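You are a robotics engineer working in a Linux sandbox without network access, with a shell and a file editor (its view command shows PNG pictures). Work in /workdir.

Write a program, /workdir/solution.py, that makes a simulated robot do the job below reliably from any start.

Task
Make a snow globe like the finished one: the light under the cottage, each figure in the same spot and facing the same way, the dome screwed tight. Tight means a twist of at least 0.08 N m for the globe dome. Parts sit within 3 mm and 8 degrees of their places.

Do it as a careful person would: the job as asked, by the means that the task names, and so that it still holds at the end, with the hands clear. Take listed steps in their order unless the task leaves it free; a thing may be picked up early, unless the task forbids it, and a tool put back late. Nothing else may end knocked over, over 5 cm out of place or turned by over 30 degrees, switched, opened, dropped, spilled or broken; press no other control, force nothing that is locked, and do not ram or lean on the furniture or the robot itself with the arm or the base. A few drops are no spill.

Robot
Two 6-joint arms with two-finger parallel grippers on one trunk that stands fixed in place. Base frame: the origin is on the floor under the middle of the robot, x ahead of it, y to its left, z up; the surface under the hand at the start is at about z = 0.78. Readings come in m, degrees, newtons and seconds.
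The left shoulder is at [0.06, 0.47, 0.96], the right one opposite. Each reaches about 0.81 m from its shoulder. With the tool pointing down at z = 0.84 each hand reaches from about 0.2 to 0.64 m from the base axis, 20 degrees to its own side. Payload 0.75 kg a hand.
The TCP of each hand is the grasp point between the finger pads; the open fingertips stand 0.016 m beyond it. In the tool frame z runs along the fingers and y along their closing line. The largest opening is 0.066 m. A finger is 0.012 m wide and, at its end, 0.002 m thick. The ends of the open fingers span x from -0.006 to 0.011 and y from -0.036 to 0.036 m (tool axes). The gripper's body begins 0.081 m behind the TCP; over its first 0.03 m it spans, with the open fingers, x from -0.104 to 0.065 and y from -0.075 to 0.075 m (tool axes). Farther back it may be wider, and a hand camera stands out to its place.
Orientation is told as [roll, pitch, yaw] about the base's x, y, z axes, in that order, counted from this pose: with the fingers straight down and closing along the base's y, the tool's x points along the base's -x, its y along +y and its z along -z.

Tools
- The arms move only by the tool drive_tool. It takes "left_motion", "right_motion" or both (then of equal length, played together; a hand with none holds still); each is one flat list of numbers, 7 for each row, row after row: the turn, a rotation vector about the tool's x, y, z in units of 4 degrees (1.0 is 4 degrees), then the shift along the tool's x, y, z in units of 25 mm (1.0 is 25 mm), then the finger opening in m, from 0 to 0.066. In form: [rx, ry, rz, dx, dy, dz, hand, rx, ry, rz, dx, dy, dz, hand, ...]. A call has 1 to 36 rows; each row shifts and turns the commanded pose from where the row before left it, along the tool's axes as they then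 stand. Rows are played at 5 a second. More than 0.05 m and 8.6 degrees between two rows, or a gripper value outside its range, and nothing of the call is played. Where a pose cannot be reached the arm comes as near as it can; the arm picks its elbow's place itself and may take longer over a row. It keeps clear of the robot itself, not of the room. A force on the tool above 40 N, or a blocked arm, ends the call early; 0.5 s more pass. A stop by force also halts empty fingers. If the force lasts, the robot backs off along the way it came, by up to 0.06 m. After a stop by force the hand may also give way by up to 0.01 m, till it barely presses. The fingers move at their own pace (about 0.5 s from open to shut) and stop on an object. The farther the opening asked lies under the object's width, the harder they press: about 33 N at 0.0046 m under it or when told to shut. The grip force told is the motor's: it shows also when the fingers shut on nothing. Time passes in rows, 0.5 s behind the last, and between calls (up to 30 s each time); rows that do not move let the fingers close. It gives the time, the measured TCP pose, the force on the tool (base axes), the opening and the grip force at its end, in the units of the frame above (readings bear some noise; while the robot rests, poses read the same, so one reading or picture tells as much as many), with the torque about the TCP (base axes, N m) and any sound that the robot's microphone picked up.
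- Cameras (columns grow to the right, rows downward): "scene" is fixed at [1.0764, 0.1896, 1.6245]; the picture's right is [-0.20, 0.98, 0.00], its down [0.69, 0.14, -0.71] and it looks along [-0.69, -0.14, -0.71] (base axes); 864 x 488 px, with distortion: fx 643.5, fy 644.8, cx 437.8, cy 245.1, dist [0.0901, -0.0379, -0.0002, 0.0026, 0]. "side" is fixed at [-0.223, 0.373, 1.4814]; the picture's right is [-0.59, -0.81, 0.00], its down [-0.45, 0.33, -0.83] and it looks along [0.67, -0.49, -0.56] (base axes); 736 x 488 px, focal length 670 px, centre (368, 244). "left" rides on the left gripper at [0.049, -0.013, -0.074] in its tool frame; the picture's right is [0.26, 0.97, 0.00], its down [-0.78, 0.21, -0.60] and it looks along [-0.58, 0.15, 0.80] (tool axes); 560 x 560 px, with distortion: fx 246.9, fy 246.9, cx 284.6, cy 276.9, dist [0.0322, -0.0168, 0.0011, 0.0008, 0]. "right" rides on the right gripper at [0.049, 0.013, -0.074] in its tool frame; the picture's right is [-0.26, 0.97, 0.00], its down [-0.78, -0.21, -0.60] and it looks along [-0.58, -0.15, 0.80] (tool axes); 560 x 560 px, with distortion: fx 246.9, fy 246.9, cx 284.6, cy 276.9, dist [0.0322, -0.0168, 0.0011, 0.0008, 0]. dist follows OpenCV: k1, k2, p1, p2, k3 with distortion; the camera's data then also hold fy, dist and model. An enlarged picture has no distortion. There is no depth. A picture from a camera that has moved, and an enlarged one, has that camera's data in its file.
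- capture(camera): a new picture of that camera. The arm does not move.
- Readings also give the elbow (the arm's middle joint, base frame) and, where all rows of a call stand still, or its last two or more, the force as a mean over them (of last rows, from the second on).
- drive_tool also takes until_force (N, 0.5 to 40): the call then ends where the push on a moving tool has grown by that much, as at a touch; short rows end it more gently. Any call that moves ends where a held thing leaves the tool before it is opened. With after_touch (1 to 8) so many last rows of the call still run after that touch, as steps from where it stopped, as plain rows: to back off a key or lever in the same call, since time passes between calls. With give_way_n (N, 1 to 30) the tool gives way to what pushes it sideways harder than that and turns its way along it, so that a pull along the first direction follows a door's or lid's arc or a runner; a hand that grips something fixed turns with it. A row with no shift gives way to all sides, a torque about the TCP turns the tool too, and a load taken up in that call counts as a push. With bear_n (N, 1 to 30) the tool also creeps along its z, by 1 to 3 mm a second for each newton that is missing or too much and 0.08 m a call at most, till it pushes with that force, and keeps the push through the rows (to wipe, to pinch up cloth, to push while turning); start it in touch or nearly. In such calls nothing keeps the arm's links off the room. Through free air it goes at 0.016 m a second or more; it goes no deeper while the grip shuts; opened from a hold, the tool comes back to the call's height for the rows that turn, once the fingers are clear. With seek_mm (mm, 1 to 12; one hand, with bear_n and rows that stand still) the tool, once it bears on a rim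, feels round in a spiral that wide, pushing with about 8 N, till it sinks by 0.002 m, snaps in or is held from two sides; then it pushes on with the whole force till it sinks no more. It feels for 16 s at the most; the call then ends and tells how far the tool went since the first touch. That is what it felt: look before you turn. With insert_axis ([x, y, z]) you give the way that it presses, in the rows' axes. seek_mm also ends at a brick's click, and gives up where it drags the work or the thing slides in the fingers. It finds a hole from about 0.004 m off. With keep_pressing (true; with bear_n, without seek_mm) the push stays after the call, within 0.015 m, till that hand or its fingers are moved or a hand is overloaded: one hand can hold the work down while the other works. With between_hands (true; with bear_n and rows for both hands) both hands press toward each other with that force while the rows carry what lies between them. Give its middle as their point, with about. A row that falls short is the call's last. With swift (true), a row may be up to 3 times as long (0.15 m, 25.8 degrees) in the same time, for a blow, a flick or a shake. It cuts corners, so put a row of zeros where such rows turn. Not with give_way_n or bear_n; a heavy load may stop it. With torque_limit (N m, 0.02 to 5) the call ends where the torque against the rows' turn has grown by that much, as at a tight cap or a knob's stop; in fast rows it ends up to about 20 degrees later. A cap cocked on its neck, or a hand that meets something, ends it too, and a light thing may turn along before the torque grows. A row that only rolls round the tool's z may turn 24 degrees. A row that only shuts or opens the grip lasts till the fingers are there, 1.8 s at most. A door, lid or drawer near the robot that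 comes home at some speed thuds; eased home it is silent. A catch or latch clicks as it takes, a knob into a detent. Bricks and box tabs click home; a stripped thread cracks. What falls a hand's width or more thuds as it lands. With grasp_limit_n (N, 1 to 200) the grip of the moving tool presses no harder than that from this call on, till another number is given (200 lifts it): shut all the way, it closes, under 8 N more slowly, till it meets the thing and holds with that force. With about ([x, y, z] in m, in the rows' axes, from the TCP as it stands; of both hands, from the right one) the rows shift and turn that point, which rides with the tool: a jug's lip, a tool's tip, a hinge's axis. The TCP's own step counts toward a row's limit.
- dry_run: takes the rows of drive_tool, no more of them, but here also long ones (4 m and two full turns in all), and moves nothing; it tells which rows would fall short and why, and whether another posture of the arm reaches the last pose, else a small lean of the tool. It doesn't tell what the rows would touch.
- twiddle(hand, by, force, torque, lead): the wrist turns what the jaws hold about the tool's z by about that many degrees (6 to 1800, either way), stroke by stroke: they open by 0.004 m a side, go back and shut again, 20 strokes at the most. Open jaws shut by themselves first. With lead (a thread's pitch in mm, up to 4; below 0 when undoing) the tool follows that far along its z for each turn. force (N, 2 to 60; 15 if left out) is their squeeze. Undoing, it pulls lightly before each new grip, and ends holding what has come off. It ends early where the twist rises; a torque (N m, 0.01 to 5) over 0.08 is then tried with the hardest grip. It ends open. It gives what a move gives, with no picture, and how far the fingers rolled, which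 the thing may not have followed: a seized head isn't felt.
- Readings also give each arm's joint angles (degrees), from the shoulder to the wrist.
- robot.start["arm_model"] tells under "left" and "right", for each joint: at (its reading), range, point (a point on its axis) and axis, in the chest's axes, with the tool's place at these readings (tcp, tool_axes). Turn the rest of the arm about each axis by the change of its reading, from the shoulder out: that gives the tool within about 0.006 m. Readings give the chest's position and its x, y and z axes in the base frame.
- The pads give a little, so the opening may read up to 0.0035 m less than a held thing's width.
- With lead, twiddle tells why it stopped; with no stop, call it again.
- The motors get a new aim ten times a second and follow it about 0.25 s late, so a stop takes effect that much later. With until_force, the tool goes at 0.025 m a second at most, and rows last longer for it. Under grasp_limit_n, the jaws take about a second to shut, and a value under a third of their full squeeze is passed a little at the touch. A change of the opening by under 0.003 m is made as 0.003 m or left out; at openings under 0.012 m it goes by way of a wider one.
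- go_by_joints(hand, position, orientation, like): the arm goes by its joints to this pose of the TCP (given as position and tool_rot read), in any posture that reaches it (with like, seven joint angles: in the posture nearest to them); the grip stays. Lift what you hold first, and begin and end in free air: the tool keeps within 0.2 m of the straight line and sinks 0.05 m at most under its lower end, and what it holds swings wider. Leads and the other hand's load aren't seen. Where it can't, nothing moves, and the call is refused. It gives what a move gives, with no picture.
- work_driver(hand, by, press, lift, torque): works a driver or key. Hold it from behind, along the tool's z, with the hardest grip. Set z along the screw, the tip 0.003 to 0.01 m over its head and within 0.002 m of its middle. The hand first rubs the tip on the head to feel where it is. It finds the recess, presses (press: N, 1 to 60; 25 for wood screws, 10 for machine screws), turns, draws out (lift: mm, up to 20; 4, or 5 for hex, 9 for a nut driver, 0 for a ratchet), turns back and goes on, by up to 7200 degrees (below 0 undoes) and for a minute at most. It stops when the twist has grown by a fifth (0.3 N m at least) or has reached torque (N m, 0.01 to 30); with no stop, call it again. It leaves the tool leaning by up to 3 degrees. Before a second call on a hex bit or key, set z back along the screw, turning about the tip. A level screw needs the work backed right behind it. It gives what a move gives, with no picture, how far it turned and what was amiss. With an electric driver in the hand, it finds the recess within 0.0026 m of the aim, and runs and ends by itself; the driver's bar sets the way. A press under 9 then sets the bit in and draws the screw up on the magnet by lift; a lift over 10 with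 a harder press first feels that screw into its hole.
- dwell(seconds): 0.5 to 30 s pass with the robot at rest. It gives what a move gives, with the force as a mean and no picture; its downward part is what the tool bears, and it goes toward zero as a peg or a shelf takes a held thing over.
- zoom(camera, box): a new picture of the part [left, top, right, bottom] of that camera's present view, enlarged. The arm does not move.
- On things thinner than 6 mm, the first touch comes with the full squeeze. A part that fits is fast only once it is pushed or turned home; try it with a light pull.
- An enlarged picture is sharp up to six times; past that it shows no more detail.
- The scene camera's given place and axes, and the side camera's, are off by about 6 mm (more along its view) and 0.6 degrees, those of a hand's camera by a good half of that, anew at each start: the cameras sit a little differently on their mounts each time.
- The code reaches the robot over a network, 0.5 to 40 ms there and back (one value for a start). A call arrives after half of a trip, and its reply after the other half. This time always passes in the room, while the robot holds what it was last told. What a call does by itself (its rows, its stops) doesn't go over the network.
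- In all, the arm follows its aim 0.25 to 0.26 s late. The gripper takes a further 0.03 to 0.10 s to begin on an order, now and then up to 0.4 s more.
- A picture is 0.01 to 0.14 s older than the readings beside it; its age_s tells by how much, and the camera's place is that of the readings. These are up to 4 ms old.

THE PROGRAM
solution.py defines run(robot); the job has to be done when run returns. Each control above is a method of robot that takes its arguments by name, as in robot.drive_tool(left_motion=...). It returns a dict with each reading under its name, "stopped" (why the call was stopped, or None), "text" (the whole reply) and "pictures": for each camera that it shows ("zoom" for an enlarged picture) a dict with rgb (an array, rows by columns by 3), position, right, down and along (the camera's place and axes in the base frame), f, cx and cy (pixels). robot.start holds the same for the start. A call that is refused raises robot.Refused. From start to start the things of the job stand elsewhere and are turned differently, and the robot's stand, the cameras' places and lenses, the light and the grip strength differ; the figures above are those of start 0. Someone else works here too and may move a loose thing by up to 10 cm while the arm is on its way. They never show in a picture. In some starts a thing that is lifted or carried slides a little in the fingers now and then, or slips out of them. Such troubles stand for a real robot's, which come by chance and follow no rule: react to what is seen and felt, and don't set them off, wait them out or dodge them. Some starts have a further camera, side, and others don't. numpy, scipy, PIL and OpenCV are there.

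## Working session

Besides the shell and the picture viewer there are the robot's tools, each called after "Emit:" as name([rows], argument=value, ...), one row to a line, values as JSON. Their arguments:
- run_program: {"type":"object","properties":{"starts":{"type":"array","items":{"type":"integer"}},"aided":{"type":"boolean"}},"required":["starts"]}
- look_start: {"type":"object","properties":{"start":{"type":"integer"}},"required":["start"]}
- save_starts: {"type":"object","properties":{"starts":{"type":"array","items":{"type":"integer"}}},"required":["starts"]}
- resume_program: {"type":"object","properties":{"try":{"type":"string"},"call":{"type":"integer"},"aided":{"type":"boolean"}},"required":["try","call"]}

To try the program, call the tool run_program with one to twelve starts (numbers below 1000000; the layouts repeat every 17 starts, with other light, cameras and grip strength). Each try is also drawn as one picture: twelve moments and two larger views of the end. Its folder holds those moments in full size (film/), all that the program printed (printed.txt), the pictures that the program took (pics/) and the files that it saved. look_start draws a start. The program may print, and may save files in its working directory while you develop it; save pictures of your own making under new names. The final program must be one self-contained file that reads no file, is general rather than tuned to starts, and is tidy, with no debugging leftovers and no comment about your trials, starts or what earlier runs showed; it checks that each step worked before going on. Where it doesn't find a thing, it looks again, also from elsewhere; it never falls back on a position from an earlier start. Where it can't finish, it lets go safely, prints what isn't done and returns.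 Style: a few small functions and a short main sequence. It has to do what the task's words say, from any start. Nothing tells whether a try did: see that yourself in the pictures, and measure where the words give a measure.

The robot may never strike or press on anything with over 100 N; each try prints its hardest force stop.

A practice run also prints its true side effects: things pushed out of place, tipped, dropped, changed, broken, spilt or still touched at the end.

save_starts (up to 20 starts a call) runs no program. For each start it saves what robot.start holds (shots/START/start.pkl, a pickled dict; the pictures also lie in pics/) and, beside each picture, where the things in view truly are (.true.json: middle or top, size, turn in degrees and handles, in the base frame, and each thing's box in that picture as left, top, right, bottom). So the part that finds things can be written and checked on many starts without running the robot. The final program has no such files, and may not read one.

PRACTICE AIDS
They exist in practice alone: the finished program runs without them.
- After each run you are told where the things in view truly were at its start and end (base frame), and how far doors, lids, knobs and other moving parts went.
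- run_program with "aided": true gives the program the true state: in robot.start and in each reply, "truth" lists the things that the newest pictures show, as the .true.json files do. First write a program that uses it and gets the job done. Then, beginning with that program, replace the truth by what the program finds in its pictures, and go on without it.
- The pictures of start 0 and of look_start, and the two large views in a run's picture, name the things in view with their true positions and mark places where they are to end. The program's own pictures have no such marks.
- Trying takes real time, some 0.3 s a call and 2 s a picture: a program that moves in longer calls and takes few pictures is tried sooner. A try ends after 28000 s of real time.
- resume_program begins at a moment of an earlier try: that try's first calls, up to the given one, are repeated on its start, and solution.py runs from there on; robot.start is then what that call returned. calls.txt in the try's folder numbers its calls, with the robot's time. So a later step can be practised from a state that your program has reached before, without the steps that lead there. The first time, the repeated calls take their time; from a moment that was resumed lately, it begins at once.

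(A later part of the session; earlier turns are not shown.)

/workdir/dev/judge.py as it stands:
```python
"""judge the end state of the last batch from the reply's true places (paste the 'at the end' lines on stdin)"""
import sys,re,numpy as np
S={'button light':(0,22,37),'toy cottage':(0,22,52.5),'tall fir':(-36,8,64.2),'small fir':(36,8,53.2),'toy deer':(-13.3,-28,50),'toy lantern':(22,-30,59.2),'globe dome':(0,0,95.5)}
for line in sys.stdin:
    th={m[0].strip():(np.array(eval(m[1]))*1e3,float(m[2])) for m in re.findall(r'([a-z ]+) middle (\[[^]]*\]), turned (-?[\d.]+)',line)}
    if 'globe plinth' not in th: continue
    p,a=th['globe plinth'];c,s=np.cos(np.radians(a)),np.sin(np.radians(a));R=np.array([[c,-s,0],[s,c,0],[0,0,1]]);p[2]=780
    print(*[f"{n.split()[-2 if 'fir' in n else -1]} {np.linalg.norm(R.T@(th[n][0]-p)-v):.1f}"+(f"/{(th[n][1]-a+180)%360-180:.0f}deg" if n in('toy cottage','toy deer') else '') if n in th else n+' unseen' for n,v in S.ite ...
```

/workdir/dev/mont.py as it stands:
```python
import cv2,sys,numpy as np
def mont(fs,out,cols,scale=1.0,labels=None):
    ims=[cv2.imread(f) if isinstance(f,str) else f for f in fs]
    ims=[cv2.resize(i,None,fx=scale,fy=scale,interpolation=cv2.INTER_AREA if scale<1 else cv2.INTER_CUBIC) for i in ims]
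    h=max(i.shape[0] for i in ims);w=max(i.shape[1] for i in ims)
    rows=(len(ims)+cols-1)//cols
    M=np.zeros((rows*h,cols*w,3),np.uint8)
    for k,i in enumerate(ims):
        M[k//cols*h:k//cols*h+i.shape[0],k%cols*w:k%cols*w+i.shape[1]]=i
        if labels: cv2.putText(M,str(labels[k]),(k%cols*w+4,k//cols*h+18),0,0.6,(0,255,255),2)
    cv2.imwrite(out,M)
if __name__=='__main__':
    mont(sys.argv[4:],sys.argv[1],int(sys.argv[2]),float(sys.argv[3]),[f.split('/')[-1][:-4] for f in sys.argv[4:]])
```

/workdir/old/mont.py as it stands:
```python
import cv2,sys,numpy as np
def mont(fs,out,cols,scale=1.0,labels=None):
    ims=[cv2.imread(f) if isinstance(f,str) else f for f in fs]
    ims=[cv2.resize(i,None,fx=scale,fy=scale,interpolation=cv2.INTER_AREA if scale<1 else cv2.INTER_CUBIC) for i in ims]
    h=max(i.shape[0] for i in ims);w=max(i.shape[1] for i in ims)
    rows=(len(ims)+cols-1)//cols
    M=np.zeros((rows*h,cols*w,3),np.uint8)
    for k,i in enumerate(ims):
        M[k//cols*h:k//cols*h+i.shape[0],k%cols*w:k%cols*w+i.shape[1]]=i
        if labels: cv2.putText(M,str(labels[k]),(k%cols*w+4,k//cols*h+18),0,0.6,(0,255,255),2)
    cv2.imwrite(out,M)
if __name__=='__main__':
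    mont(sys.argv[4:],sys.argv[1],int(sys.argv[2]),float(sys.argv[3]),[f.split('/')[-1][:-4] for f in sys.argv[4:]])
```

```bash
cd /workdir && python3 dev/judge.py <<'E'
globe plinth middle [0.426, -0.141, 0.798], turned -96.0 degrees; button light middle [0.447, -0.143, 0.817], turned 167.0 degrees; toy cottage middle [0.447, -0.143, 0.832], turned -96.0 degrees; tall fir middle [0.438, -0.106, 0.844], turned 101.0 degrees; small fir middle [0.43, -0.177, 0.833], turned -96.0 degrees; toy deer middle [0.399, -0.125, 0.83], turned -95.0 degrees; toy lantern middle [0.394, -0.159, 0.839], turned -132.0 degrees; globe dome middle [0.426, -0.141, 0.876], turned 60.0 degrees
globe plinth middle [0.356, -0.156, 0.798], turned 20.0 degrees; button light middle [0.35, -0.136, 0.817], turned -146.0 degrees; toy cottage middle [0.349, -0.136, 0.832], turned 20.0 degrees; tall fir middle [0.319, -0.161, 0.844], turned -119.0 degrees; small fir middle [0.388, -0.136, 0.833], turned -112.0 degrees; toy deer middle [0.353, -0.187, 0.83], turned 20.0 degrees; toy lantern middle [0.387, -0.177, 0.839], turned 138.0 degrees; globe dome middle [0.356, -0.156, 0.876], turned -146.0 degrees
globe plinth middle [0.384, -0.141, 0.798], turned -91.0 degrees; button light middle [0.405, -0.141, 0.817], turned -2.0 degrees; toy cottage middle [0.405, -0.141, 0.832], turned -91.0 degrees; tall fir middle [0.393, -0.106, 0.844], turned -167.0 degrees; small fir middle [0.391, -0.177, 0.833], turned 119.0 degrees; toy deer middle [0.356, -0.127, 0.83], turned -91.0 degrees; toy lantern middle [0.354, -0.162, 0.839], turned -28.0 degrees; globe dome middle [0.384, -0.141, 0.876], turned 82.0 degrees
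globe plinth middle [0.334, -0.067, 0.798], turned 105.0 degrees; button light middle [0.314, -0.073, 0.817], turned -122.0 degrees; toy cottage middle [0.313, -0.073, 0.832], turned 105.0 degrees; tall fir middle [0.337, -0.103, 0.844], turned -86.0 degrees; small fir middle [0.317, -0.035, 0.833], turned 150.0 degrees; toy deer middle [0.365, -0.072, 0.83], turned 105.0 degrees; toy lantern middle [0.357, -0.038, 0.839], turned -91.0 degrees; globe dome middle [0.334, -0.067, 0.876], turned -172.0 degrees
E
```

```text
light 0.9 | cottage 1.1/0deg | tall 0.3 | small 0.7 | deer 0.6/1deg | lantern 0.8 | dome 0.5
light 1.7 | cottage 1.0/0deg | tall 0.5 | small 0.9 | deer 0.2/0deg | lantern 0.4 | dome 0.5
light 1.1 | cottage 1.2/0deg | tall 1.0 | small 0.4 | deer 0.3/0deg | lantern 0.6 | dome 0.5
light 1.3 | cottage 0.6/0deg | tall 1.7 | small 0.7 | deer 0.8/0deg | lantern 0.3 | dome 0.5
```

Emit:
run_program(starts=[323,324,325,326])

```text
start 323: the program ran to its end; ended at 960 s after 597 calls; force stops 0; side effects: none; picture: runs/085_start323/film.png
truly, at the start (base frame, m): globe plinth middle [0.499, -0.135, 0.798], turned -16.0 degrees; button light middle [0.373, -0.119, 0.792], turned -84.0 degrees; toy cottage middle [0.357, -0.195, 0.8], turned 93.0 degrees; tall fir middle [0.558, 0.003, 0.818], turned -49.0 degrees; small fir middle [0.426, 0.194, 0.807], turned 72.0 degrees; toy deer middle [0.362, 0.058, 0.81], turned -93.0 degrees; toy lantern middle [0.434, 0.11, 0.819], turned -93.0 degrees; globe dome middle [0.391, -0.323, 0.85], turned 7.0 degrees; figure board middle [0.397, 0.056, 0.788], turned -93.0 degrees; clear wrapper middle [0.637, -0.028, 0.785], its own corners [[0.603, -0.024, 0.78], [0.611, -0.049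, 0.78], [0.67, -0.025, 0.78], [0.665, -0.011, 0.781]], 72% lying open; fox card middle [0.629, 0.277, 0.781], turned -48.0 degrees; finished snow globe middle [0.399, -0.497, 0.863], turned -85.0 degrees; frosted paper sprig middle [0.654, 0.301, 0.78], turned 45.0 degrees
truly, at the end (base frame, m): globe plinth middle [0.495, -0.136, 0.798], turned -19.0 degrees; button light middle [0.503, -0.115, 0.817], turned -120.0 degrees; toy cottage middle [0.502, -0.115, 0.832], turned -19.0 degrees; tall fir middle [0.464, -0.117, 0.844], turned -90.0 degrees; small fir middle [0.532, -0.14, 0.833], turned 76.0 degrees; toy deer middle [0.474, -0.158, 0.83], turned -19.0 degrees; toy lantern middle [0.506, -0.171, 0.839], turned -33.0 degrees; globe dome middle [0.495, -0.136, 0.876], turned 116.0 degrees; finished snow globe middle [0.399, -0.497, 0.863], turned -85.0 degrees; soft dusting brush middle [0.574, -0.41, 0.785], turned -87.0 degrees; flat paintbrush middle [0.609, -0.4, 0.785], turned -82.0 degrees; foam tape roll middle [0.649, 0.459, 0.785], turned -90.0 degrees; greeting card middle [0.63, 0.63, 0.78], turned -84.0 degrees; paper hat cutout middle [0.626, 0.378, 0.781], turned 101.0 degrees
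Trying again: the cottage is not where it was
The snow globe is finished.

start 324: the program ran to its end; ended at 920 s after 611 calls; force stops 0; side effects: none; picture: runs/085_start324/film.png
truly, at the start (base frame, m): globe plinth middle [0.428, -0.128, 0.798], turned -92.0 degrees; button light middle [0.292, -0.185, 0.792], turned 124.0 degrees; toy cottage middle [0.356, -0.009, 0.816], turned 164.0 degrees; tall fir middle [0.482, -0.025, 0.818], turned -92.0 degrees; small fir middle [0.419, 0.087, 0.807], turned -104.0 degrees; toy deer middle [0.282, 0.046, 0.81], turned -91.0 degrees; toy lantern middle [0.353, 0.1, 0.819], turned -91.0 degrees; globe dome middle [0.396, -0.314, 0.85], turned -113.0 degrees; figure board middle [0.317, 0.046, 0.788], turned -91.0 degrees; fox card middle [0.579, 0.277, 0.781], turned -48.0 degrees; clear wrapper middle [0.587, -0.028, 0.785], its own corners [[0.553, -0.024, 0.78], [0.561, -0.048, 0.78], [0.62, -0.025, 0.78], [0.615, -0.011, 0.781]], 72% lying open; frosted paper sprig middle [0.604, 0.301, 0.78], turned 45.0 degrees; paste spatula middle [0.676, -0.106, 0.787], turned -147.0 degrees; paper deer cutout middle [0.627, 0.282, 0.781], turned 23.0 degrees; paper hat cutout middle [0.576, 0.378, 0.781], turned 101.0 degrees; paper leaf middle [0.636, 0.285, 0.78], turned 85.0 degrees
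truly, at the end (base frame, m): globe plinth middle [0.428, -0.128, 0.798], turned -92.0 degrees; button light middle [0.45, -0.128, 0.817], turned -170.0 degrees; toy cottage middle [0.45, -0.128, 0.832], turned -92.0 degrees; tall fir middle [0.438, -0.092, 0.844], turned -86.0 degrees; small fir middle [0.435, -0.164, 0.833], turned 152.0 degrees; toy deer middle [0.401, -0.113, 0.83], turned -92.0 degrees; toy lantern middle [0.398, -0.148, 0.839], turned -123.0 degrees; globe dome middle [0.428, -0.128, 0.876], turned -175.0 degrees; finished snow globe middle [0.367, -0.495, 0.863], turned -106.0 degrees; soft dusting brush middle [0.524, -0.41, 0.785], turned -87.0 degrees; flat paintbrush middle [0.559, -0.4, 0.785], turned -82.0 degrees; foam tape roll middle [0.599, 0.46, 0.785], turned -90.0 degrees; greeting card middle [0.58, 0.63, 0.78], turned -84.0 degrees; paper hat cutout middle [0.576, 0.378, 0.781], turned 101.0 degrees; plywood sledge shape middle [0.611, 0.392, 0.783], turned 70.0 degrees; paper poinsettia middle [0.614, 0.395, 0.78], turned 63.0 degrees
Trying again: the cottage faces the other way
Trying again: the cottage is not where it was
The snow globe is finished.

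start 325: the program ran to its end; ended at 735 s after 491 calls; force stops 0; side effects: none; picture: runs/085_start325/film.png
truly, at the start (base frame, m): globe plinth middle [0.489, -0.247, 0.798], turned -113.0 degrees; button light middle [0.468, 0.052, 0.792], turned -103.0 degrees; toy cottage middle [0.355, 0.048, 0.8], turned 28.0 degrees; tall fir middle [0.364, -0.167, 0.818], turned -7.0 degrees; small fir middle [0.39, -0.402, 0.807], turned 33.0 degrees; toy deer middle [0.415, -0.051, 0.81], turned -90.0 degrees; toy lantern middle [0.485, 0.005, 0.819], turned -90.0 degrees; globe dome middle [0.511, -0.416, 0.85], turned -90.0 degrees; figure board middle [0.45, -0.05, 0.788], turned -90.0 degrees; finished snow globe middle [0.454, -0.564, 0.863], turned -91.0 degrees
truly, at the end (base frame, m): globe plinth middle [0.491, -0.246, 0.798], turned -112.0 degrees; button light middle [0.511, -0.255, 0.817], turned -83.0 degrees; toy cottage middle [0.512, -0.255, 0.832], turned -113.0 degrees; tall fir middle [0.512, -0.216, 0.844], turned 64.0 degrees; small fir middle [0.485, -0.283, 0.833], turned 97.0 degrees; toy deer middle [0.47, -0.223, 0.83], turned -112.0 degrees; toy lantern middle [0.455, -0.255, 0.839], turned -135.0 degrees; globe dome middle [0.491, -0.246, 0.876], turned 53.0 degrees; finished snow globe middle [0.454, -0.564, 0.863], turned -91.0 degrees; soft dusting brush middle [0.624, -0.51, 0.785], turned -87.0 degrees; flat paintbrush middle [0.659, -0.5, 0.785], turned -82.0 degrees
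The snow globe is finished.

start 326: the program ran to its end; ended at 886 s after 551 calls; force stops 0; side effects: none; picture: runs/085_start326/film.png
truly, at the start (base frame, m): globe plinth middle [0.365, -0.176, 0.798], turned 180.0 degrees; button light middle [0.481, -0.04, 0.792], turned 101.0 degrees; toy cottage middle [0.472, 0.112, 0.8], turned -68.0 degrees; tall fir middle [0.409, 0.251, 0.818], turned -139.0 degrees; small fir middle [0.461, -0.266, 0.807], turned -163.0 degrees; toy deer middle [0.312, 0.026, 0.81], turned -88.0 degrees; toy lantern middle [0.38, 0.085, 0.819], turned -88.0 degrees; globe dome middle [0.344, -0.337, 0.85], turned -13.0 degrees; figure board middle [0.347, 0.028, 0.788], turned -88.0 degrees; finished snow globe middle [0.327, -0.503, 0.863], turned -85.0 degrees; soft dusting brush middle [0.524, -0.41, 0.785], turned -87.0 degrees; flat paintbrush middle [0.559, -0.4, 0.785], turned -82.0 degrees; small sorting dish middle [0.625, -0.29, 0.793], turned -90.0 degrees; paste spatula middle [0.676, -0.106, 0.787], turned -147.0 degrees; snow paint jar lid middle [0.73, -0.3, 0.838], turned -130.0 degrees; clear wrapper middle [0.587, -0.028, 0.785], its own corners [[0.553, -0.024, 0.78], [0.561, -0.049, 0.78], [0.62, -0.025, 0.78], [0.615, -0.011, 0.781]], 72% lying open
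truly, at the end (base frame, m): globe plinth middle [0.369, -0.172, 0.798], turned 175.0 degrees; button light middle [0.368, -0.193, 0.817], turned 10.0 degrees; toy cottage middle [0.367, -0.194, 0.832], turned 175.0 degrees; tall fir middle [0.404, -0.183, 0.844], turned -142.0 degrees; small fir middle [0.332, -0.177, 0.833], turned -101.0 degrees; toy deer middle [0.385, -0.145, 0.83], turned 175.0 degrees; toy lantern middle [0.349, -0.141, 0.839], turned 146.0 degrees; globe dome middle [0.369, -0.172, 0.876], turned -72.0 degrees; finished snow globe middle [0.327, -0.503, 0.863], turned -85.0 degrees; soft dusting brush middle [0.524, -0.41, 0.785], turned -87.0 degrees; flat paintbrush middle [0.559, -0.4, 0.785], turned -82.0 degrees; foam tape roll middle [0.599, 0.459, 0.785], turned -90.0 degrees; paper hat cutout middle [0.576, 0.378, 0.781], turned 101.0 degrees; greeting card middle [0.58, 0.63, 0.78], turned -84.0 degrees; plywood sledge shape middle [0.611, 0.392, 0.783], turned 70.0 degrees; paper poinsettia middle [0.614, 0.395, 0.78], turned 63.0 degrees
The snow globe is finished.
```

```bash
cd /workdir && python3 dev/judge.py <<'E'
globe plinth middle [0.495, -0.136, 0.798], turned -19.0 degrees; button light middle [0.503, -0.115, 0.817], turned -120.0 degrees; toy cottage middle [0.502, -0.115, 0.832], turned -19.0 degrees; tall fir middle [0.464, -0.117, 0.844], turned -90.0 degrees; small fir middle [0.532, -0.14, 0.833], turned 76.0 degrees; toy deer middle [0.474, -0.158, 0.83], turned -19.0 degrees; toy lantern middle [0.506, -0.171, 0.839], turned -33.0 degrees; globe dome middle [0.495, -0.136, 0.876], turned 116.0 degrees
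globe plinth middle [0.428, -0.128, 0.798], turned -92.0 degrees; button light middle [0.45, -0.128, 0.817], turned -170.0 degrees; toy cottage middle [0.45, -0.128, 0.832], turned -92.0 degrees; tall fir middle [0.438, -0.092, 0.844], turned -86.0 degrees; small fir middle [0.435, -0.164, 0.833], turned 152.0 degrees; toy deer middle [0.401, -0.113, 0.83], turned -92.0 degrees; toy lantern middle [0.398, -0.148, 0.839], turned -123.0 degrees; globe dome middle [0.428, -0.128, 0.876], turned -175.0 degrees
globe plinth middle [0.491, -0.246, 0.798], turned -112.0 degrees; button light middle [0.511, -0.255, 0.817], turned -83.0 degrees; toy cottage middle [0.512, -0.255, 0.832], turned -113.0 degrees; tall fir middle [0.512, -0.216, 0.844], turned 64.0 degrees; small fir middle [0.485, -0.283, 0.833], turned 97.0 degrees; toy deer middle [0.47, -0.223, 0.83], turned -112.0 degrees; toy lantern middle [0.455, -0.255, 0.839], turned -135.0 degrees; globe dome middle [0.491, -0.246, 0.876], turned 53.0 degrees
globe plinth middle [0.369, -0.172, 0.798], turned 175.0 degrees; button light middle [0.368, -0.193, 0.817], turned 10.0 degrees; toy cottage middle [0.367, -0.194, 0.832], turned 175.0 degrees; tall fir middle [0.404, -0.183, 0.844], turned -142.0 degrees; small fir middle [0.332, -0.177, 0.833], turned -101.0 degrees; toy deer middle [0.385, -0.145, 0.83], turned 175.0 degrees; toy lantern middle [0.349, -0.141, 0.839], turned 146.0 degrees; globe dome middle [0.369, -0.172, 0.876], turned -72.0 degrees
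E
```

```text
light 0.9 | cottage 0.6/0deg | tall 0.6 | small 0.4 | deer 0.7/0deg | lantern 0.6 | dome 0.5
light 0.8 | cottage 0.9/0deg | tall 0.8 | small 0.4 | deer 0.9/0deg | lantern 1.2 | dome 0.5
light 0.9 | cottage 1.1/-1deg | tall 0.4 | small 0.7 | deer 0.2/0deg | lantern 0.3 | dome 0.5
light 1.3 | cottage 0.5/0deg | tall 0.3 | small 0.5 | deer 0.4/0deg | lantern 1.1 | dome 0.5
```

Emit:
run_program(starts=[327,328,329,330])

```text
start 327: the program ran to its end; ended at 756 s after 476 calls; force stops 0; side effects: none; picture: runs/086_start327/film.png
truly, at the start (base frame, m): globe plinth middle [0.38, -0.177, 0.798], turned -93.0 degrees; button light middle [0.461, -0.064, 0.792], turned 61.0 degrees; toy cottage middle [0.368, 0.146, 0.8], turned -46.0 degrees; tall fir middle [0.502, -0.263, 0.818], turned -57.0 degrees; small fir middle [0.513, -0.187, 0.807], turned 140.0 degrees; toy deer middle [0.332, 0.012, 0.81], turned -89.0 degrees; toy lantern middle [0.401, 0.069, 0.819], turned -89.0 degrees; globe dome middle [0.334, -0.36, 0.85], turned 131.0 degrees; figure board middle [0.367, 0.013, 0.788], turned -89.0 degrees; fox card middle [0.579, 0.227, 0.781], turned -48.0 degrees; clear wrapper middle [0.587, -0.078, 0.785], its own corners [[0.553, -0.074, 0.78], [0.561, -0.099, 0.78], [0.62, -0.075, 0.78], [0.615, -0.061, 0.781]], 72% lying open; frosted paper sprig middle [0.604, 0.251, 0.78], turned 45.0 degrees; paper deer cutout middle [0.627, 0.232, 0.781], turned 23.0 degrees; paper hat cutout middle [0.576, 0.328, 0.781], turned 101.0 degrees; paste spatula middle [0.676, -0.156, 0.787], turned -147.0 degrees; small sorting dish middle [0.625, -0.34, 0.793], turned -90.0 degrees
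truly, at the end (base frame, m): globe plinth middle [0.381, -0.177, 0.798], turned -95.0 degrees; button light middle [0.403, -0.179, 0.817], turned 9.0 degrees; toy cottage middle [0.403, -0.179, 0.832], turned -95.0 degrees; tall fir middle [0.392, -0.142, 0.844], turned 79.0 degrees; small fir middle [0.386, -0.214, 0.833], turned 135.0 degrees; toy deer middle [0.354, -0.161, 0.83], turned -97.0 degrees; toy lantern middle [0.349, -0.196, 0.839], turned -113.0 degrees; globe dome middle [0.381, -0.177, 0.876], turned 70.0 degrees; finished snow globe middle [0.395, -0.548, 0.863], turned -75.0 degrees; soft dusting brush middle [0.524, -0.46, 0.785], turned -87.0 degrees; flat paintbrush middle [0.559, -0.45, 0.785], turned -82.0 degrees; greeting card middle [0.58, 0.58, 0.78], turned -84.0 degrees; foam tape roll middle [0.599, 0.409, 0.785], turned -90.0 degrees; paper hat cutout middle [0.576, 0.328, 0.781], turned 101.0 degrees; sponge middle [0.67, -0.57, 0.796]; plywood sledge shape middle [0.611, 0.342, 0.783], turned 70.0 degrees
Trying again: the cottage is not where it was
The snow globe is finished.

start 328: the program ran to its end; ended at 913 s after 488 calls; force stops 0; side effects: none; picture: runs/086_start328/film.png
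truly, at the start (base frame, m): globe plinth middle [0.477, -0.115, 0.798], turned 102.0 degrees; button light middle [0.316, -0.174, 0.792], turned 172.0 degrees; toy cottage middle [0.497, 0.074, 0.8], turned -76.0 degrees; tall fir middle [0.336, -0.048, 0.818], turned -103.0 degrees; small fir middle [0.464, 0.205, 0.807], turned 8.0 degrees; toy deer middle [0.343, 0.081, 0.81], turned -85.0 degrees; toy lantern middle [0.408, 0.143, 0.819], turned -85.0 degrees; globe dome middle [0.362, -0.274, 0.85], turned -89.0 degrees; figure board middle [0.378, 0.085, 0.788], turned -85.0 degrees; finished snow globe middle [0.456, -0.433, 0.863], turned -76.0 degrees; soft dusting brush middle [0.574, -0.36, 0.785], turned -87.0 degrees; clear wrapper middle [0.637, 0.022, 0.785], its own corners [[0.603, 0.026, 0.78], [0.611, 0.002, 0.78], [0.67, 0.025, 0.78], [0.665, 0.039, 0.781]], 72% lying open; flat paintbrush middle [0.609, -0.35, 0.785], turned -82.0 degrees; paste spatula middle [0.726, -0.056, 0.787], turned -147.0 degrees; small sorting dish middle [0.675, -0.24, 0.793], turned -90.0 degrees
truly, at the end (base frame, m): globe plinth middle [0.482, -0.118, 0.798], turned 110.0 degrees; button light middle [0.461, -0.124, 0.817], turned -143.0 degrees; toy cottage middle [0.461, -0.125, 0.832], turned 110.0 degrees; tall fir middle [0.486, -0.154, 0.844], turned -100.0 degrees; small fir middle [0.462, -0.087, 0.833], turned 68.0 degrees; toy deer middle [0.512, -0.12, 0.83], turned 110.0 degrees; toy lantern middle [0.502, -0.087, 0.839], turned -54.0 degrees; globe dome middle [0.482, -0.118, 0.876], turned 28.0 degrees; finished snow globe middle [0.456, -0.433, 0.863], turned -76.0 degrees; soft dusting brush middle [0.574, -0.36, 0.785], turned -87.0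 degrees; foam tape roll middle [0.649, 0.51, 0.785], turned -90.0 degrees; flat paintbrush middle [0.609, -0.35, 0.785], turned -82.0 degrees
The snow globe is finished.

start 329: the program ran to its end; ended at 835 s after 446 calls; force stops 0; side effects: none; picture: runs/086_start329/film.png
truly, at the start (base frame, m): globe plinth middle [0.4, -0.074, 0.798], turned 89.0 degrees; button light middle [0.287, -0.053, 0.792], turned 14.0 degrees; toy cottage middle [0.234, 0.103, 0.8], turned -37.0 degrees; tall fir middle [0.509, -0.009, 0.818], turned 168.0 degrees; small fir middle [0.547, 0.124, 0.807], turned 142.0 degrees; toy deer middle [0.301, 0.1, 0.81], turned -92.0 degrees; toy lantern middle [0.373, 0.154, 0.819], turned -92.0 degrees; globe dome middle [0.369, -0.263, 0.85], turned 134.0 degrees; figure board middle [0.336, 0.1, 0.788], turned -92.0 degrees; clear wrapper middle [0.587, 0.022, 0.785], its own corners [[0.553, 0.026, 0.78], [0.561, 0.002, 0.78], [0.62, 0.025, 0.78], [0.615, 0.039, 0.781]], 72% lying open; paste spatula middle [0.676, -0.056, 0.787], turned -147.0 degrees; small sorting dish middle [0.625, -0.24, 0.793], turned -90.0 degrees; fine paintbrush middle [0.65, 0.0, 0.783], turned 23.0 degrees; soft dusting brush middle [0.524, -0.36, 0.785], turned -87.0 degrees; finished snow globe middle [0.375, -0.444, 0.863], turned -77.0 degrees; flat paintbrush middle [0.559, -0.35, 0.785], turned -82.0 degrees
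truly, at the end (base frame, m): globe plinth middle [0.398, -0.077, 0.798], turned 82.0 degrees; button light middle [0.376, -0.075, 0.817], turned 10.0 degrees; toy cottage middle [0.376, -0.075, 0.832], turned 82.0 degrees; tall fir middle [0.385, -0.111, 0.844], turned 124.0 degrees; small fir middle [0.395, -0.041, 0.833], turned 30.0 degrees; toy deer middle [0.424, -0.094, 0.83], turned 82.0 degrees; toy lantern middle [0.43, -0.059, 0.839], turned -94.0 degrees; globe dome middle [0.398, -0.077, 0.876], turned 46.0 degrees; finished snow globe middle [0.375, -0.444, 0.863], turned -77.0 degrees; soft dusting brush middle [0.524, -0.36, 0.785], turned -87.0 degrees; paper hat cutout middle [0.576, 0.428, 0.781], turned 101.0 degrees; foam tape roll middle [0.599, 0.51, 0.785], turned -90.0 degrees; flat paintbrush middle [0.559, -0.35, 0.785], turned -82.0 degrees; plywood sledge shape middle [0.611, 0.442, 0.783], turned 70.0 degrees; paper poinsettia middle [0.614, 0.445, 0.78], turned 63.0 degrees; greeting card middle [0.58, 0.68, 0.78], turned -84.0 degrees
The snow globe is finished.

start 330: the program ran to its end; ended at 927 s after 592 calls; force stops 0; side effects: none; picture: runs/086_start330/film.png
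truly, at the start (base frame, m): globe plinth middle [0.367, -0.137, 0.798], turned -1.0 degrees; button light middle [0.441, 0.123, 0.792], turned -54.0 degrees; toy cottage middle [0.468, 0.074, 0.8], turned -61.0 degrees; tall fir middle [0.348, 0.186, 0.818], turned 105.0 degrees; small fir middle [0.31, 0.254, 0.807], turned 114.0 degrees; toy deer middle [0.315, 0.049, 0.81], turned -90.0 degrees; toy lantern middle [0.385, 0.105, 0.819], turned -90.0 degrees; globe dome middle [0.394, -0.308, 0.85], turned -71.0 degrees; figure board middle [0.35, 0.05, 0.788], turned -90.0 degrees; clear wrapper middle [0.587, -0.028, 0.785], its own corners [[0.553, -0.024, 0.78], [0.561, -0.049, 0.78], [0.62, -0.025, 0.78], [0.615, -0.011, 0.781]], 72% lying open; paste spatula middle [0.676, -0.106, 0.787], turned -147.0 degrees; fox card middle [0.579, 0.277, 0.781], turned -48.0 degrees; fine paintbrush middle [0.65, -0.05, 0.783], turned 23.0 degrees; small sorting dish middle [0.625, -0.29, 0.793], turned -90.0 degrees; soft dusting brush middle [0.524, -0.41, 0.785], turned -87.0 degrees; finished snow globe middle [0.326, -0.498, 0.863], turned -82.0 degrees
truly, at the end (base frame, m): globe plinth middle [0.367, -0.136, 0.798], turned -1.0 degrees; button light middle [0.367, -0.115, 0.817], turned 14.0 degrees; toy cottage middle [0.367, -0.115, 0.832], turned -1.0 degrees; tall fir middle [0.331, -0.128, 0.844], turned -168.0 degrees; small fir middle [0.403, -0.13, 0.833], turned -11.0 degrees; toy deer middle [0.353, -0.164, 0.83], turned -2.0 degrees; toy lantern middle [0.388, -0.167, 0.839], turned -27.0 degrees; globe dome middle [0.367, -0.136, 0.876], turned 52.0 degrees; finished snow globe middle [0.326, -0.498, 0.863], turned -82.0 degrees; soft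 dusting brush middle [0.524, -0.41, 0.785], turned -87.0 degrees; flat paintbrush middle [0.559, -0.4, 0.785], turned -82.0 degrees; foam tape roll middle [0.599, 0.459, 0.785], turned -90.0 degrees; greeting card middle [0.58, 0.63, 0.78], turned -84.0 degrees; paper hat cutout middle [0.576, 0.378, 0.781], turned 101.0 degrees; plywood sledge shape middle [0.611, 0.392, 0.783], turned 70.0 degrees; paper poinsettia middle [0.614, 0.395, 0.78], turned 63.0 degrees
Trying again: the small fir cannot be brought to its place by either hand
Trying again: the small fir cannot be brought to its place by either hand
Trying again: the small fir cannot be brought to its place by either hand
The snow globe is finished.
```

```bash
cd /workdir && python3 dev/judge.py <<'E'
globe plinth middle [0.381, -0.177, 0.798], turned -95.0 degrees; button light middle [0.403, -0.179, 0.817], turned 9.0 degrees; toy cottage middle [0.403, -0.179, 0.832], turned -95.0 degrees; tall fir middle [0.392, -0.142, 0.844], turned 79.0 degrees; small fir middle [0.386, -0.214, 0.833], turned 135.0 degrees; toy deer middle [0.354, -0.161, 0.83], turned -97.0 degrees; toy lantern middle [0.349, -0.196, 0.839], turned -113.0 degrees; globe dome middle [0.381, -0.177, 0.876], turned 70.0 degrees
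globe plinth middle [0.482, -0.118, 0.798], turned 110.0 degrees; button light middle [0.461, -0.124, 0.817], turned -143.0 degrees; toy cottage middle [0.461, -0.125, 0.832], turned 110.0 degrees; tall fir middle [0.486, -0.154, 0.844], turned -100.0 degrees; small fir middle [0.462, -0.087, 0.833], turned 68.0 degrees; toy deer middle [0.512, -0.12, 0.83], turned 110.0 degrees; toy lantern middle [0.502, -0.087, 0.839], turned -54.0 degrees; globe dome middle [0.482, -0.118, 0.876], turned 28.0 degrees
globe plinth middle [0.398, -0.077, 0.798], turned 82.0 degrees; button light middle [0.376, -0.075, 0.817], turned 10.0 degrees; toy cottage middle [0.376, -0.075, 0.832], turned 82.0 degrees; tall fir middle [0.385, -0.111, 0.844], turned 124.0 degrees; small fir middle [0.395, -0.041, 0.833], turned 30.0 degrees; toy deer middle [0.424, -0.094, 0.83], turned 82.0 degrees; toy lantern middle [0.43, -0.059, 0.839], turned -94.0 degrees; globe dome middle [0.398, -0.077, 0.876], turned 46.0 degrees
globe plinth middle [0.367, -0.136, 0.798], turned -1.0 degrees; button light middle [0.367, -0.115, 0.817], turned 14.0 degrees; toy cottage middle [0.367, -0.115, 0.832], turned -1.0 degrees; tall fir middle [0.331, -0.128, 0.844], turned -168.0 degrees; small fir middle [0.403, -0.13, 0.833], turned -11.0 degrees; toy deer middle [0.353, -0.164, 0.83], turned -2.0 degrees; toy lantern middle [0.388, -0.167, 0.839], turned -27.0 degrees; globe dome middle [0.367, -0.136, 0.876], turned 52.0 degrees
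E
awk '$4=="capture"{printf "%s@%s ", $1, $2}' runs/086_start330/calls.txt
```

```text
light 0.1 | cottage 0.5/0deg | tall 0.3 | small 0.5 | deer 0.4/-2deg | lantern 0.4 | dome 0.5
light 1.6 | cottage 0.8/0deg | tall 1.0 | small 0.3 | deer 1.3/0deg | lantern 0.7 | dome 0.5
light 1.1 | cottage 1.2/0deg | tall 0.6 | small 0.8 | deer 0.1/0deg | lantern 0.9 | dome 0.5
light 1.1 | cottage 1.2/0deg | tall 0.7 | small 1.4 | deer 0.3/-1deg | lantern 0.8 | dome 0.5
3@9.0 31@44.2 76@113.0 111@177.3 132@199.5 180@268.5 230@347.5 261@400.0 272@411.4 285@423.9 298@436.5 334@501.9 378@568.5 422@634.4 469@717.2 508@799.5 591@926.6 
```

View /workdir/runs/086_start330/film.png

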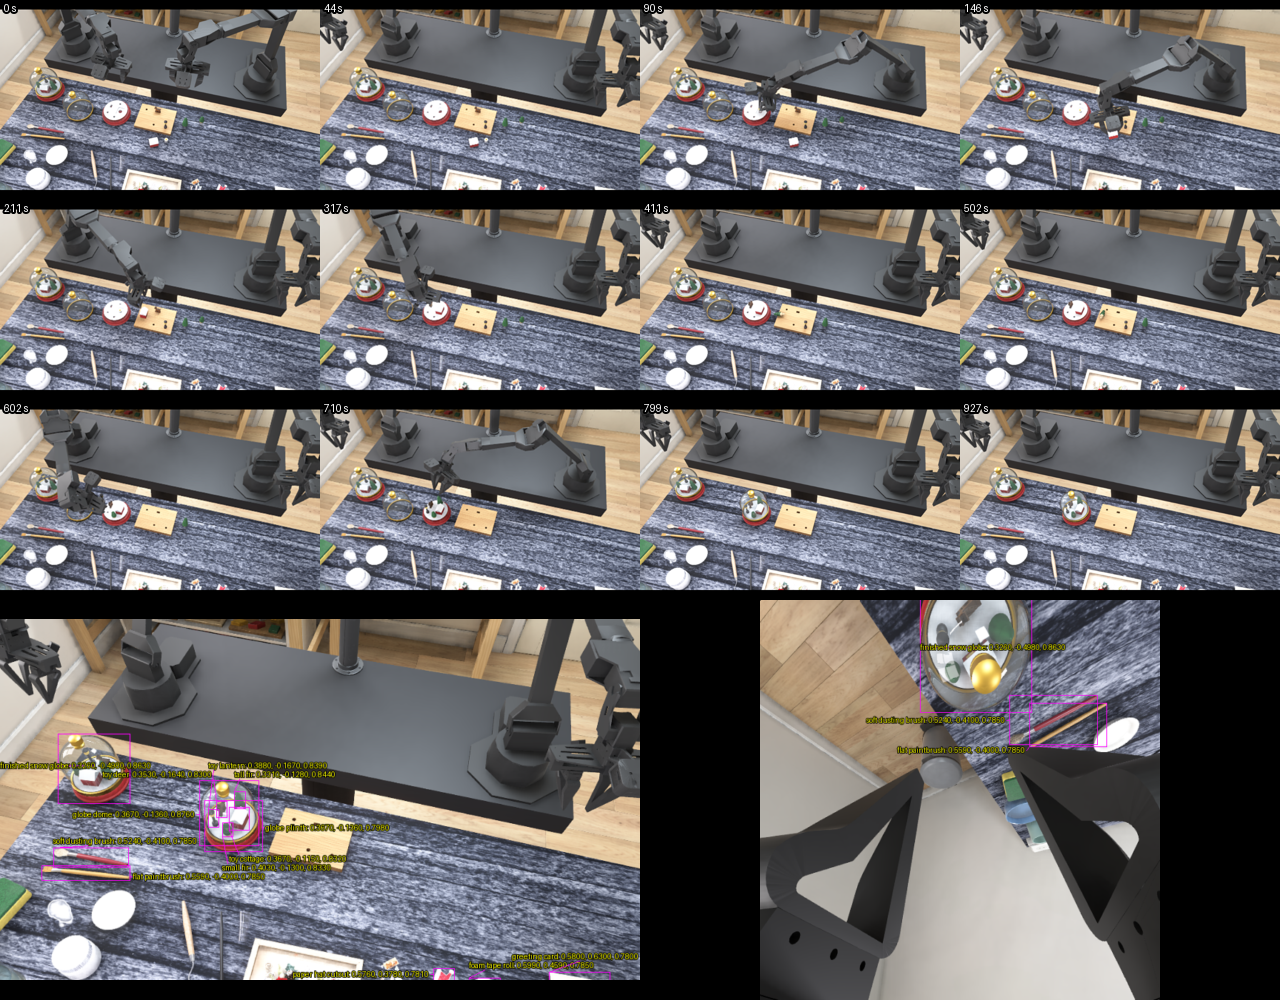

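```bash
cd /workdir && d=runs/086_start330; ls $d/pics | grep -v json | tr '\n' ' ' | cut -c1-2600; echo; sed -n '228,264p' $d/calls.txt | tr '\n' ';'; ls $d/film
```

```text
000_left.png 000_right.png 000_scene.png 000_side.png 004_scene.png 005_zoom.png 006_zoom.png 007_zoom.png 008_zoom.png 009_zoom.png 010_zoom.png 011_zoom.png 012_zoom.png 013_zoom.png 015_zoom.png 016_zoom.png 017_zoom.png 018_zoom.png 020_zoom.png 021_zoom.png 022_zoom.png 023_zoom.png 028_zoom.png 030_zoom.png 032_zoom.png 033_zoom.png 035_zoom.png 038_scene.png 039_zoom.png 040_zoom.png 041_zoom.png 042_zoom.png 043_zoom.png 044_zoom.png 045_zoom.png 046_zoom.png 047_zoom.png 050_zoom.png 055_zoom.png 064_zoom.png 065_zoom.png 067_zoom.png 068_zoom.png 072_zoom.png 073_zoom.png 079_zoom.png 080_zoom.png 082_zoom.png 083_zoom.png 089_zoom.png 093_scene.png 094_zoom.png 095_zoom.png 096_zoom.png 097_zoom.png 098_zoom.png 099_zoom.png 100_zoom.png 101_zoom.png 102_zoom.png 103_zoom.png 106_zoom.png 108_zoom.png 113_zoom.png 125_zoom.png 135_scene.png 136_zoom.png 137_zoom.png 138_zoom.png 139_zoom.png 140_zoom.png 141_zoom.png 142_zoom.png 143_zoom.png 144_zoom.png 145_zoom.png 148_zoom.png 151_zoom.png 153_zoom.png 154_zoom.png 155_zoom.png 158_scene.png 159_zoom.png 160_zoom.png 161_zoom.png 162_zoom.png 163_zoom.png 164_zoom.png 165_zoom.png 166_zoom.png 167_zoom.png 168_zoom.png 170_zoom.png 173_zoom.png 176_zoom.png 186_zoom.png 187_zoom.png 190_zoom.png 191_zoom.png 193_zoom.png 194_zoom.png 198_zoom.png 199_zoom.png 201_zoom.png 202_zoom.png 207_zoom.png 211_scene.png 212_zoom.png 213_zoom.png 214_zoom.png 215_zoom.png 216_zoom.png 217_zoom.png 218_zoom.png 219_zoom.png 220_zoom.png 221_zoom.png 223_zoom.png 228_zoom.png 237_zoom.png 238_zoom.png 241_zoom.png 242_zoom.png 245_zoom.png 246_zoom.png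 252_zoom.png 253_zoom.png 255_zoom.png 256_zoom.png 262_zoom.png 265_scene.png 266_zoom.png 267_zoom.png 268_zoom.png 269_zoom.png 270_zoom.png 271_zoom.png 272_zoom.png 273_zoom.png 274_zoom.png 275_zoom.png 277_zoom.png 280_zoom.png 289_zoom.png 298_scene.png 299_zoom.png 300_zoom.png 301_zoom.png 302_zoom.png 303_zoom.png 304_zoom.png 305_zoom.png 306_zoom.png 307_zoom.png 308_zoom.png 309_scene.png 310_zoom.png 311_zoom.png 312_zoom.png 313_zoom.png 314_zoom.png 315_zoom.png 316_zoom.png 317_zoom.png 318_zoom.png 319_zoom.png 320_zoom.png 321_zoom.png 322_scene.png 323_zoom.png 324_zoom.png 325_zoom.png 326_zoom.png 327_zoom.png 328_zoom.png 329_zoom.png 330_zoom.png 331_zoom.png 332_zoom.png 333_zoom.png 334_zoom.png 335_scene.png 336_zoom.png 337_zoom.png 338_zoom.png 339_zoom.png 340_zoom.png 341_zoom.png 342_zoom.png 343_zoom.png 344_zoom.png 345_zoom.png 346_zoom.png 348_zoom.png 349_zoom.png 350_zoom.png 352_zoom.png 356_zoom.png 363_zoom.png 

228 340.5 s drive_tool;229 347.5 s drive_tool;230 347.5 s capture;231 347.9 s zoom;232 347.9 s zoom;233 347.9 s zoom;234 347.9 s zoom;235 347.9 s zoom;236 348.0 s zoom;237 348.0 s zoom;238 348.8 s zoom;239 349.7 s zoom;240 350.1 s zoom;241 358.2 s drive_tool;242 358.2 s zoom;243 359.7 s drive_tool;244 363.6 s drive_tool;245 363.6 s zoom;246 365.2 s drive_tool;247 367.6 s drive_tool;248 368.9 s drive_tool;249 372.0 s drive_tool;250 374.5 s drive_tool;251 378.9 s drive_tool;252 382.6 s drive_tool;253 382.6 s zoom;254 385.0 s drive_tool;255 387.1 s drive_tool;256 387.8 s drive_tool;257 389.1 s drive_tool;258 391.3 s drive_tool;259 394.2 s drive_tool;260 400.0 s drive_tool;261 400.0 s capture;262 400.4 s zoom;263 400.4 s zoom;264 400.4 s zoom;00_0s.png
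01_44s.png
02_90s.png
03_146s.png
04_211s.png
05_317s.png
06_411s.png
07_502s.png
08_602s.png
09_710s.png
10_799s.png
11_927s.png
```

```bash
cd /workdir && d=runs/086_start330/pics; python3 dev/mont.py dev/m1.png 3 0.7 $d/273_zoom.png $d/274_zoom.png $d/289_zoom.png $d/306_zoom.png $d/307_zoom.png $d/308_zoom.png $d/319_zoom.png $d/320_zoom.png $d/350_zoom.png
```

```text
(no output)
```

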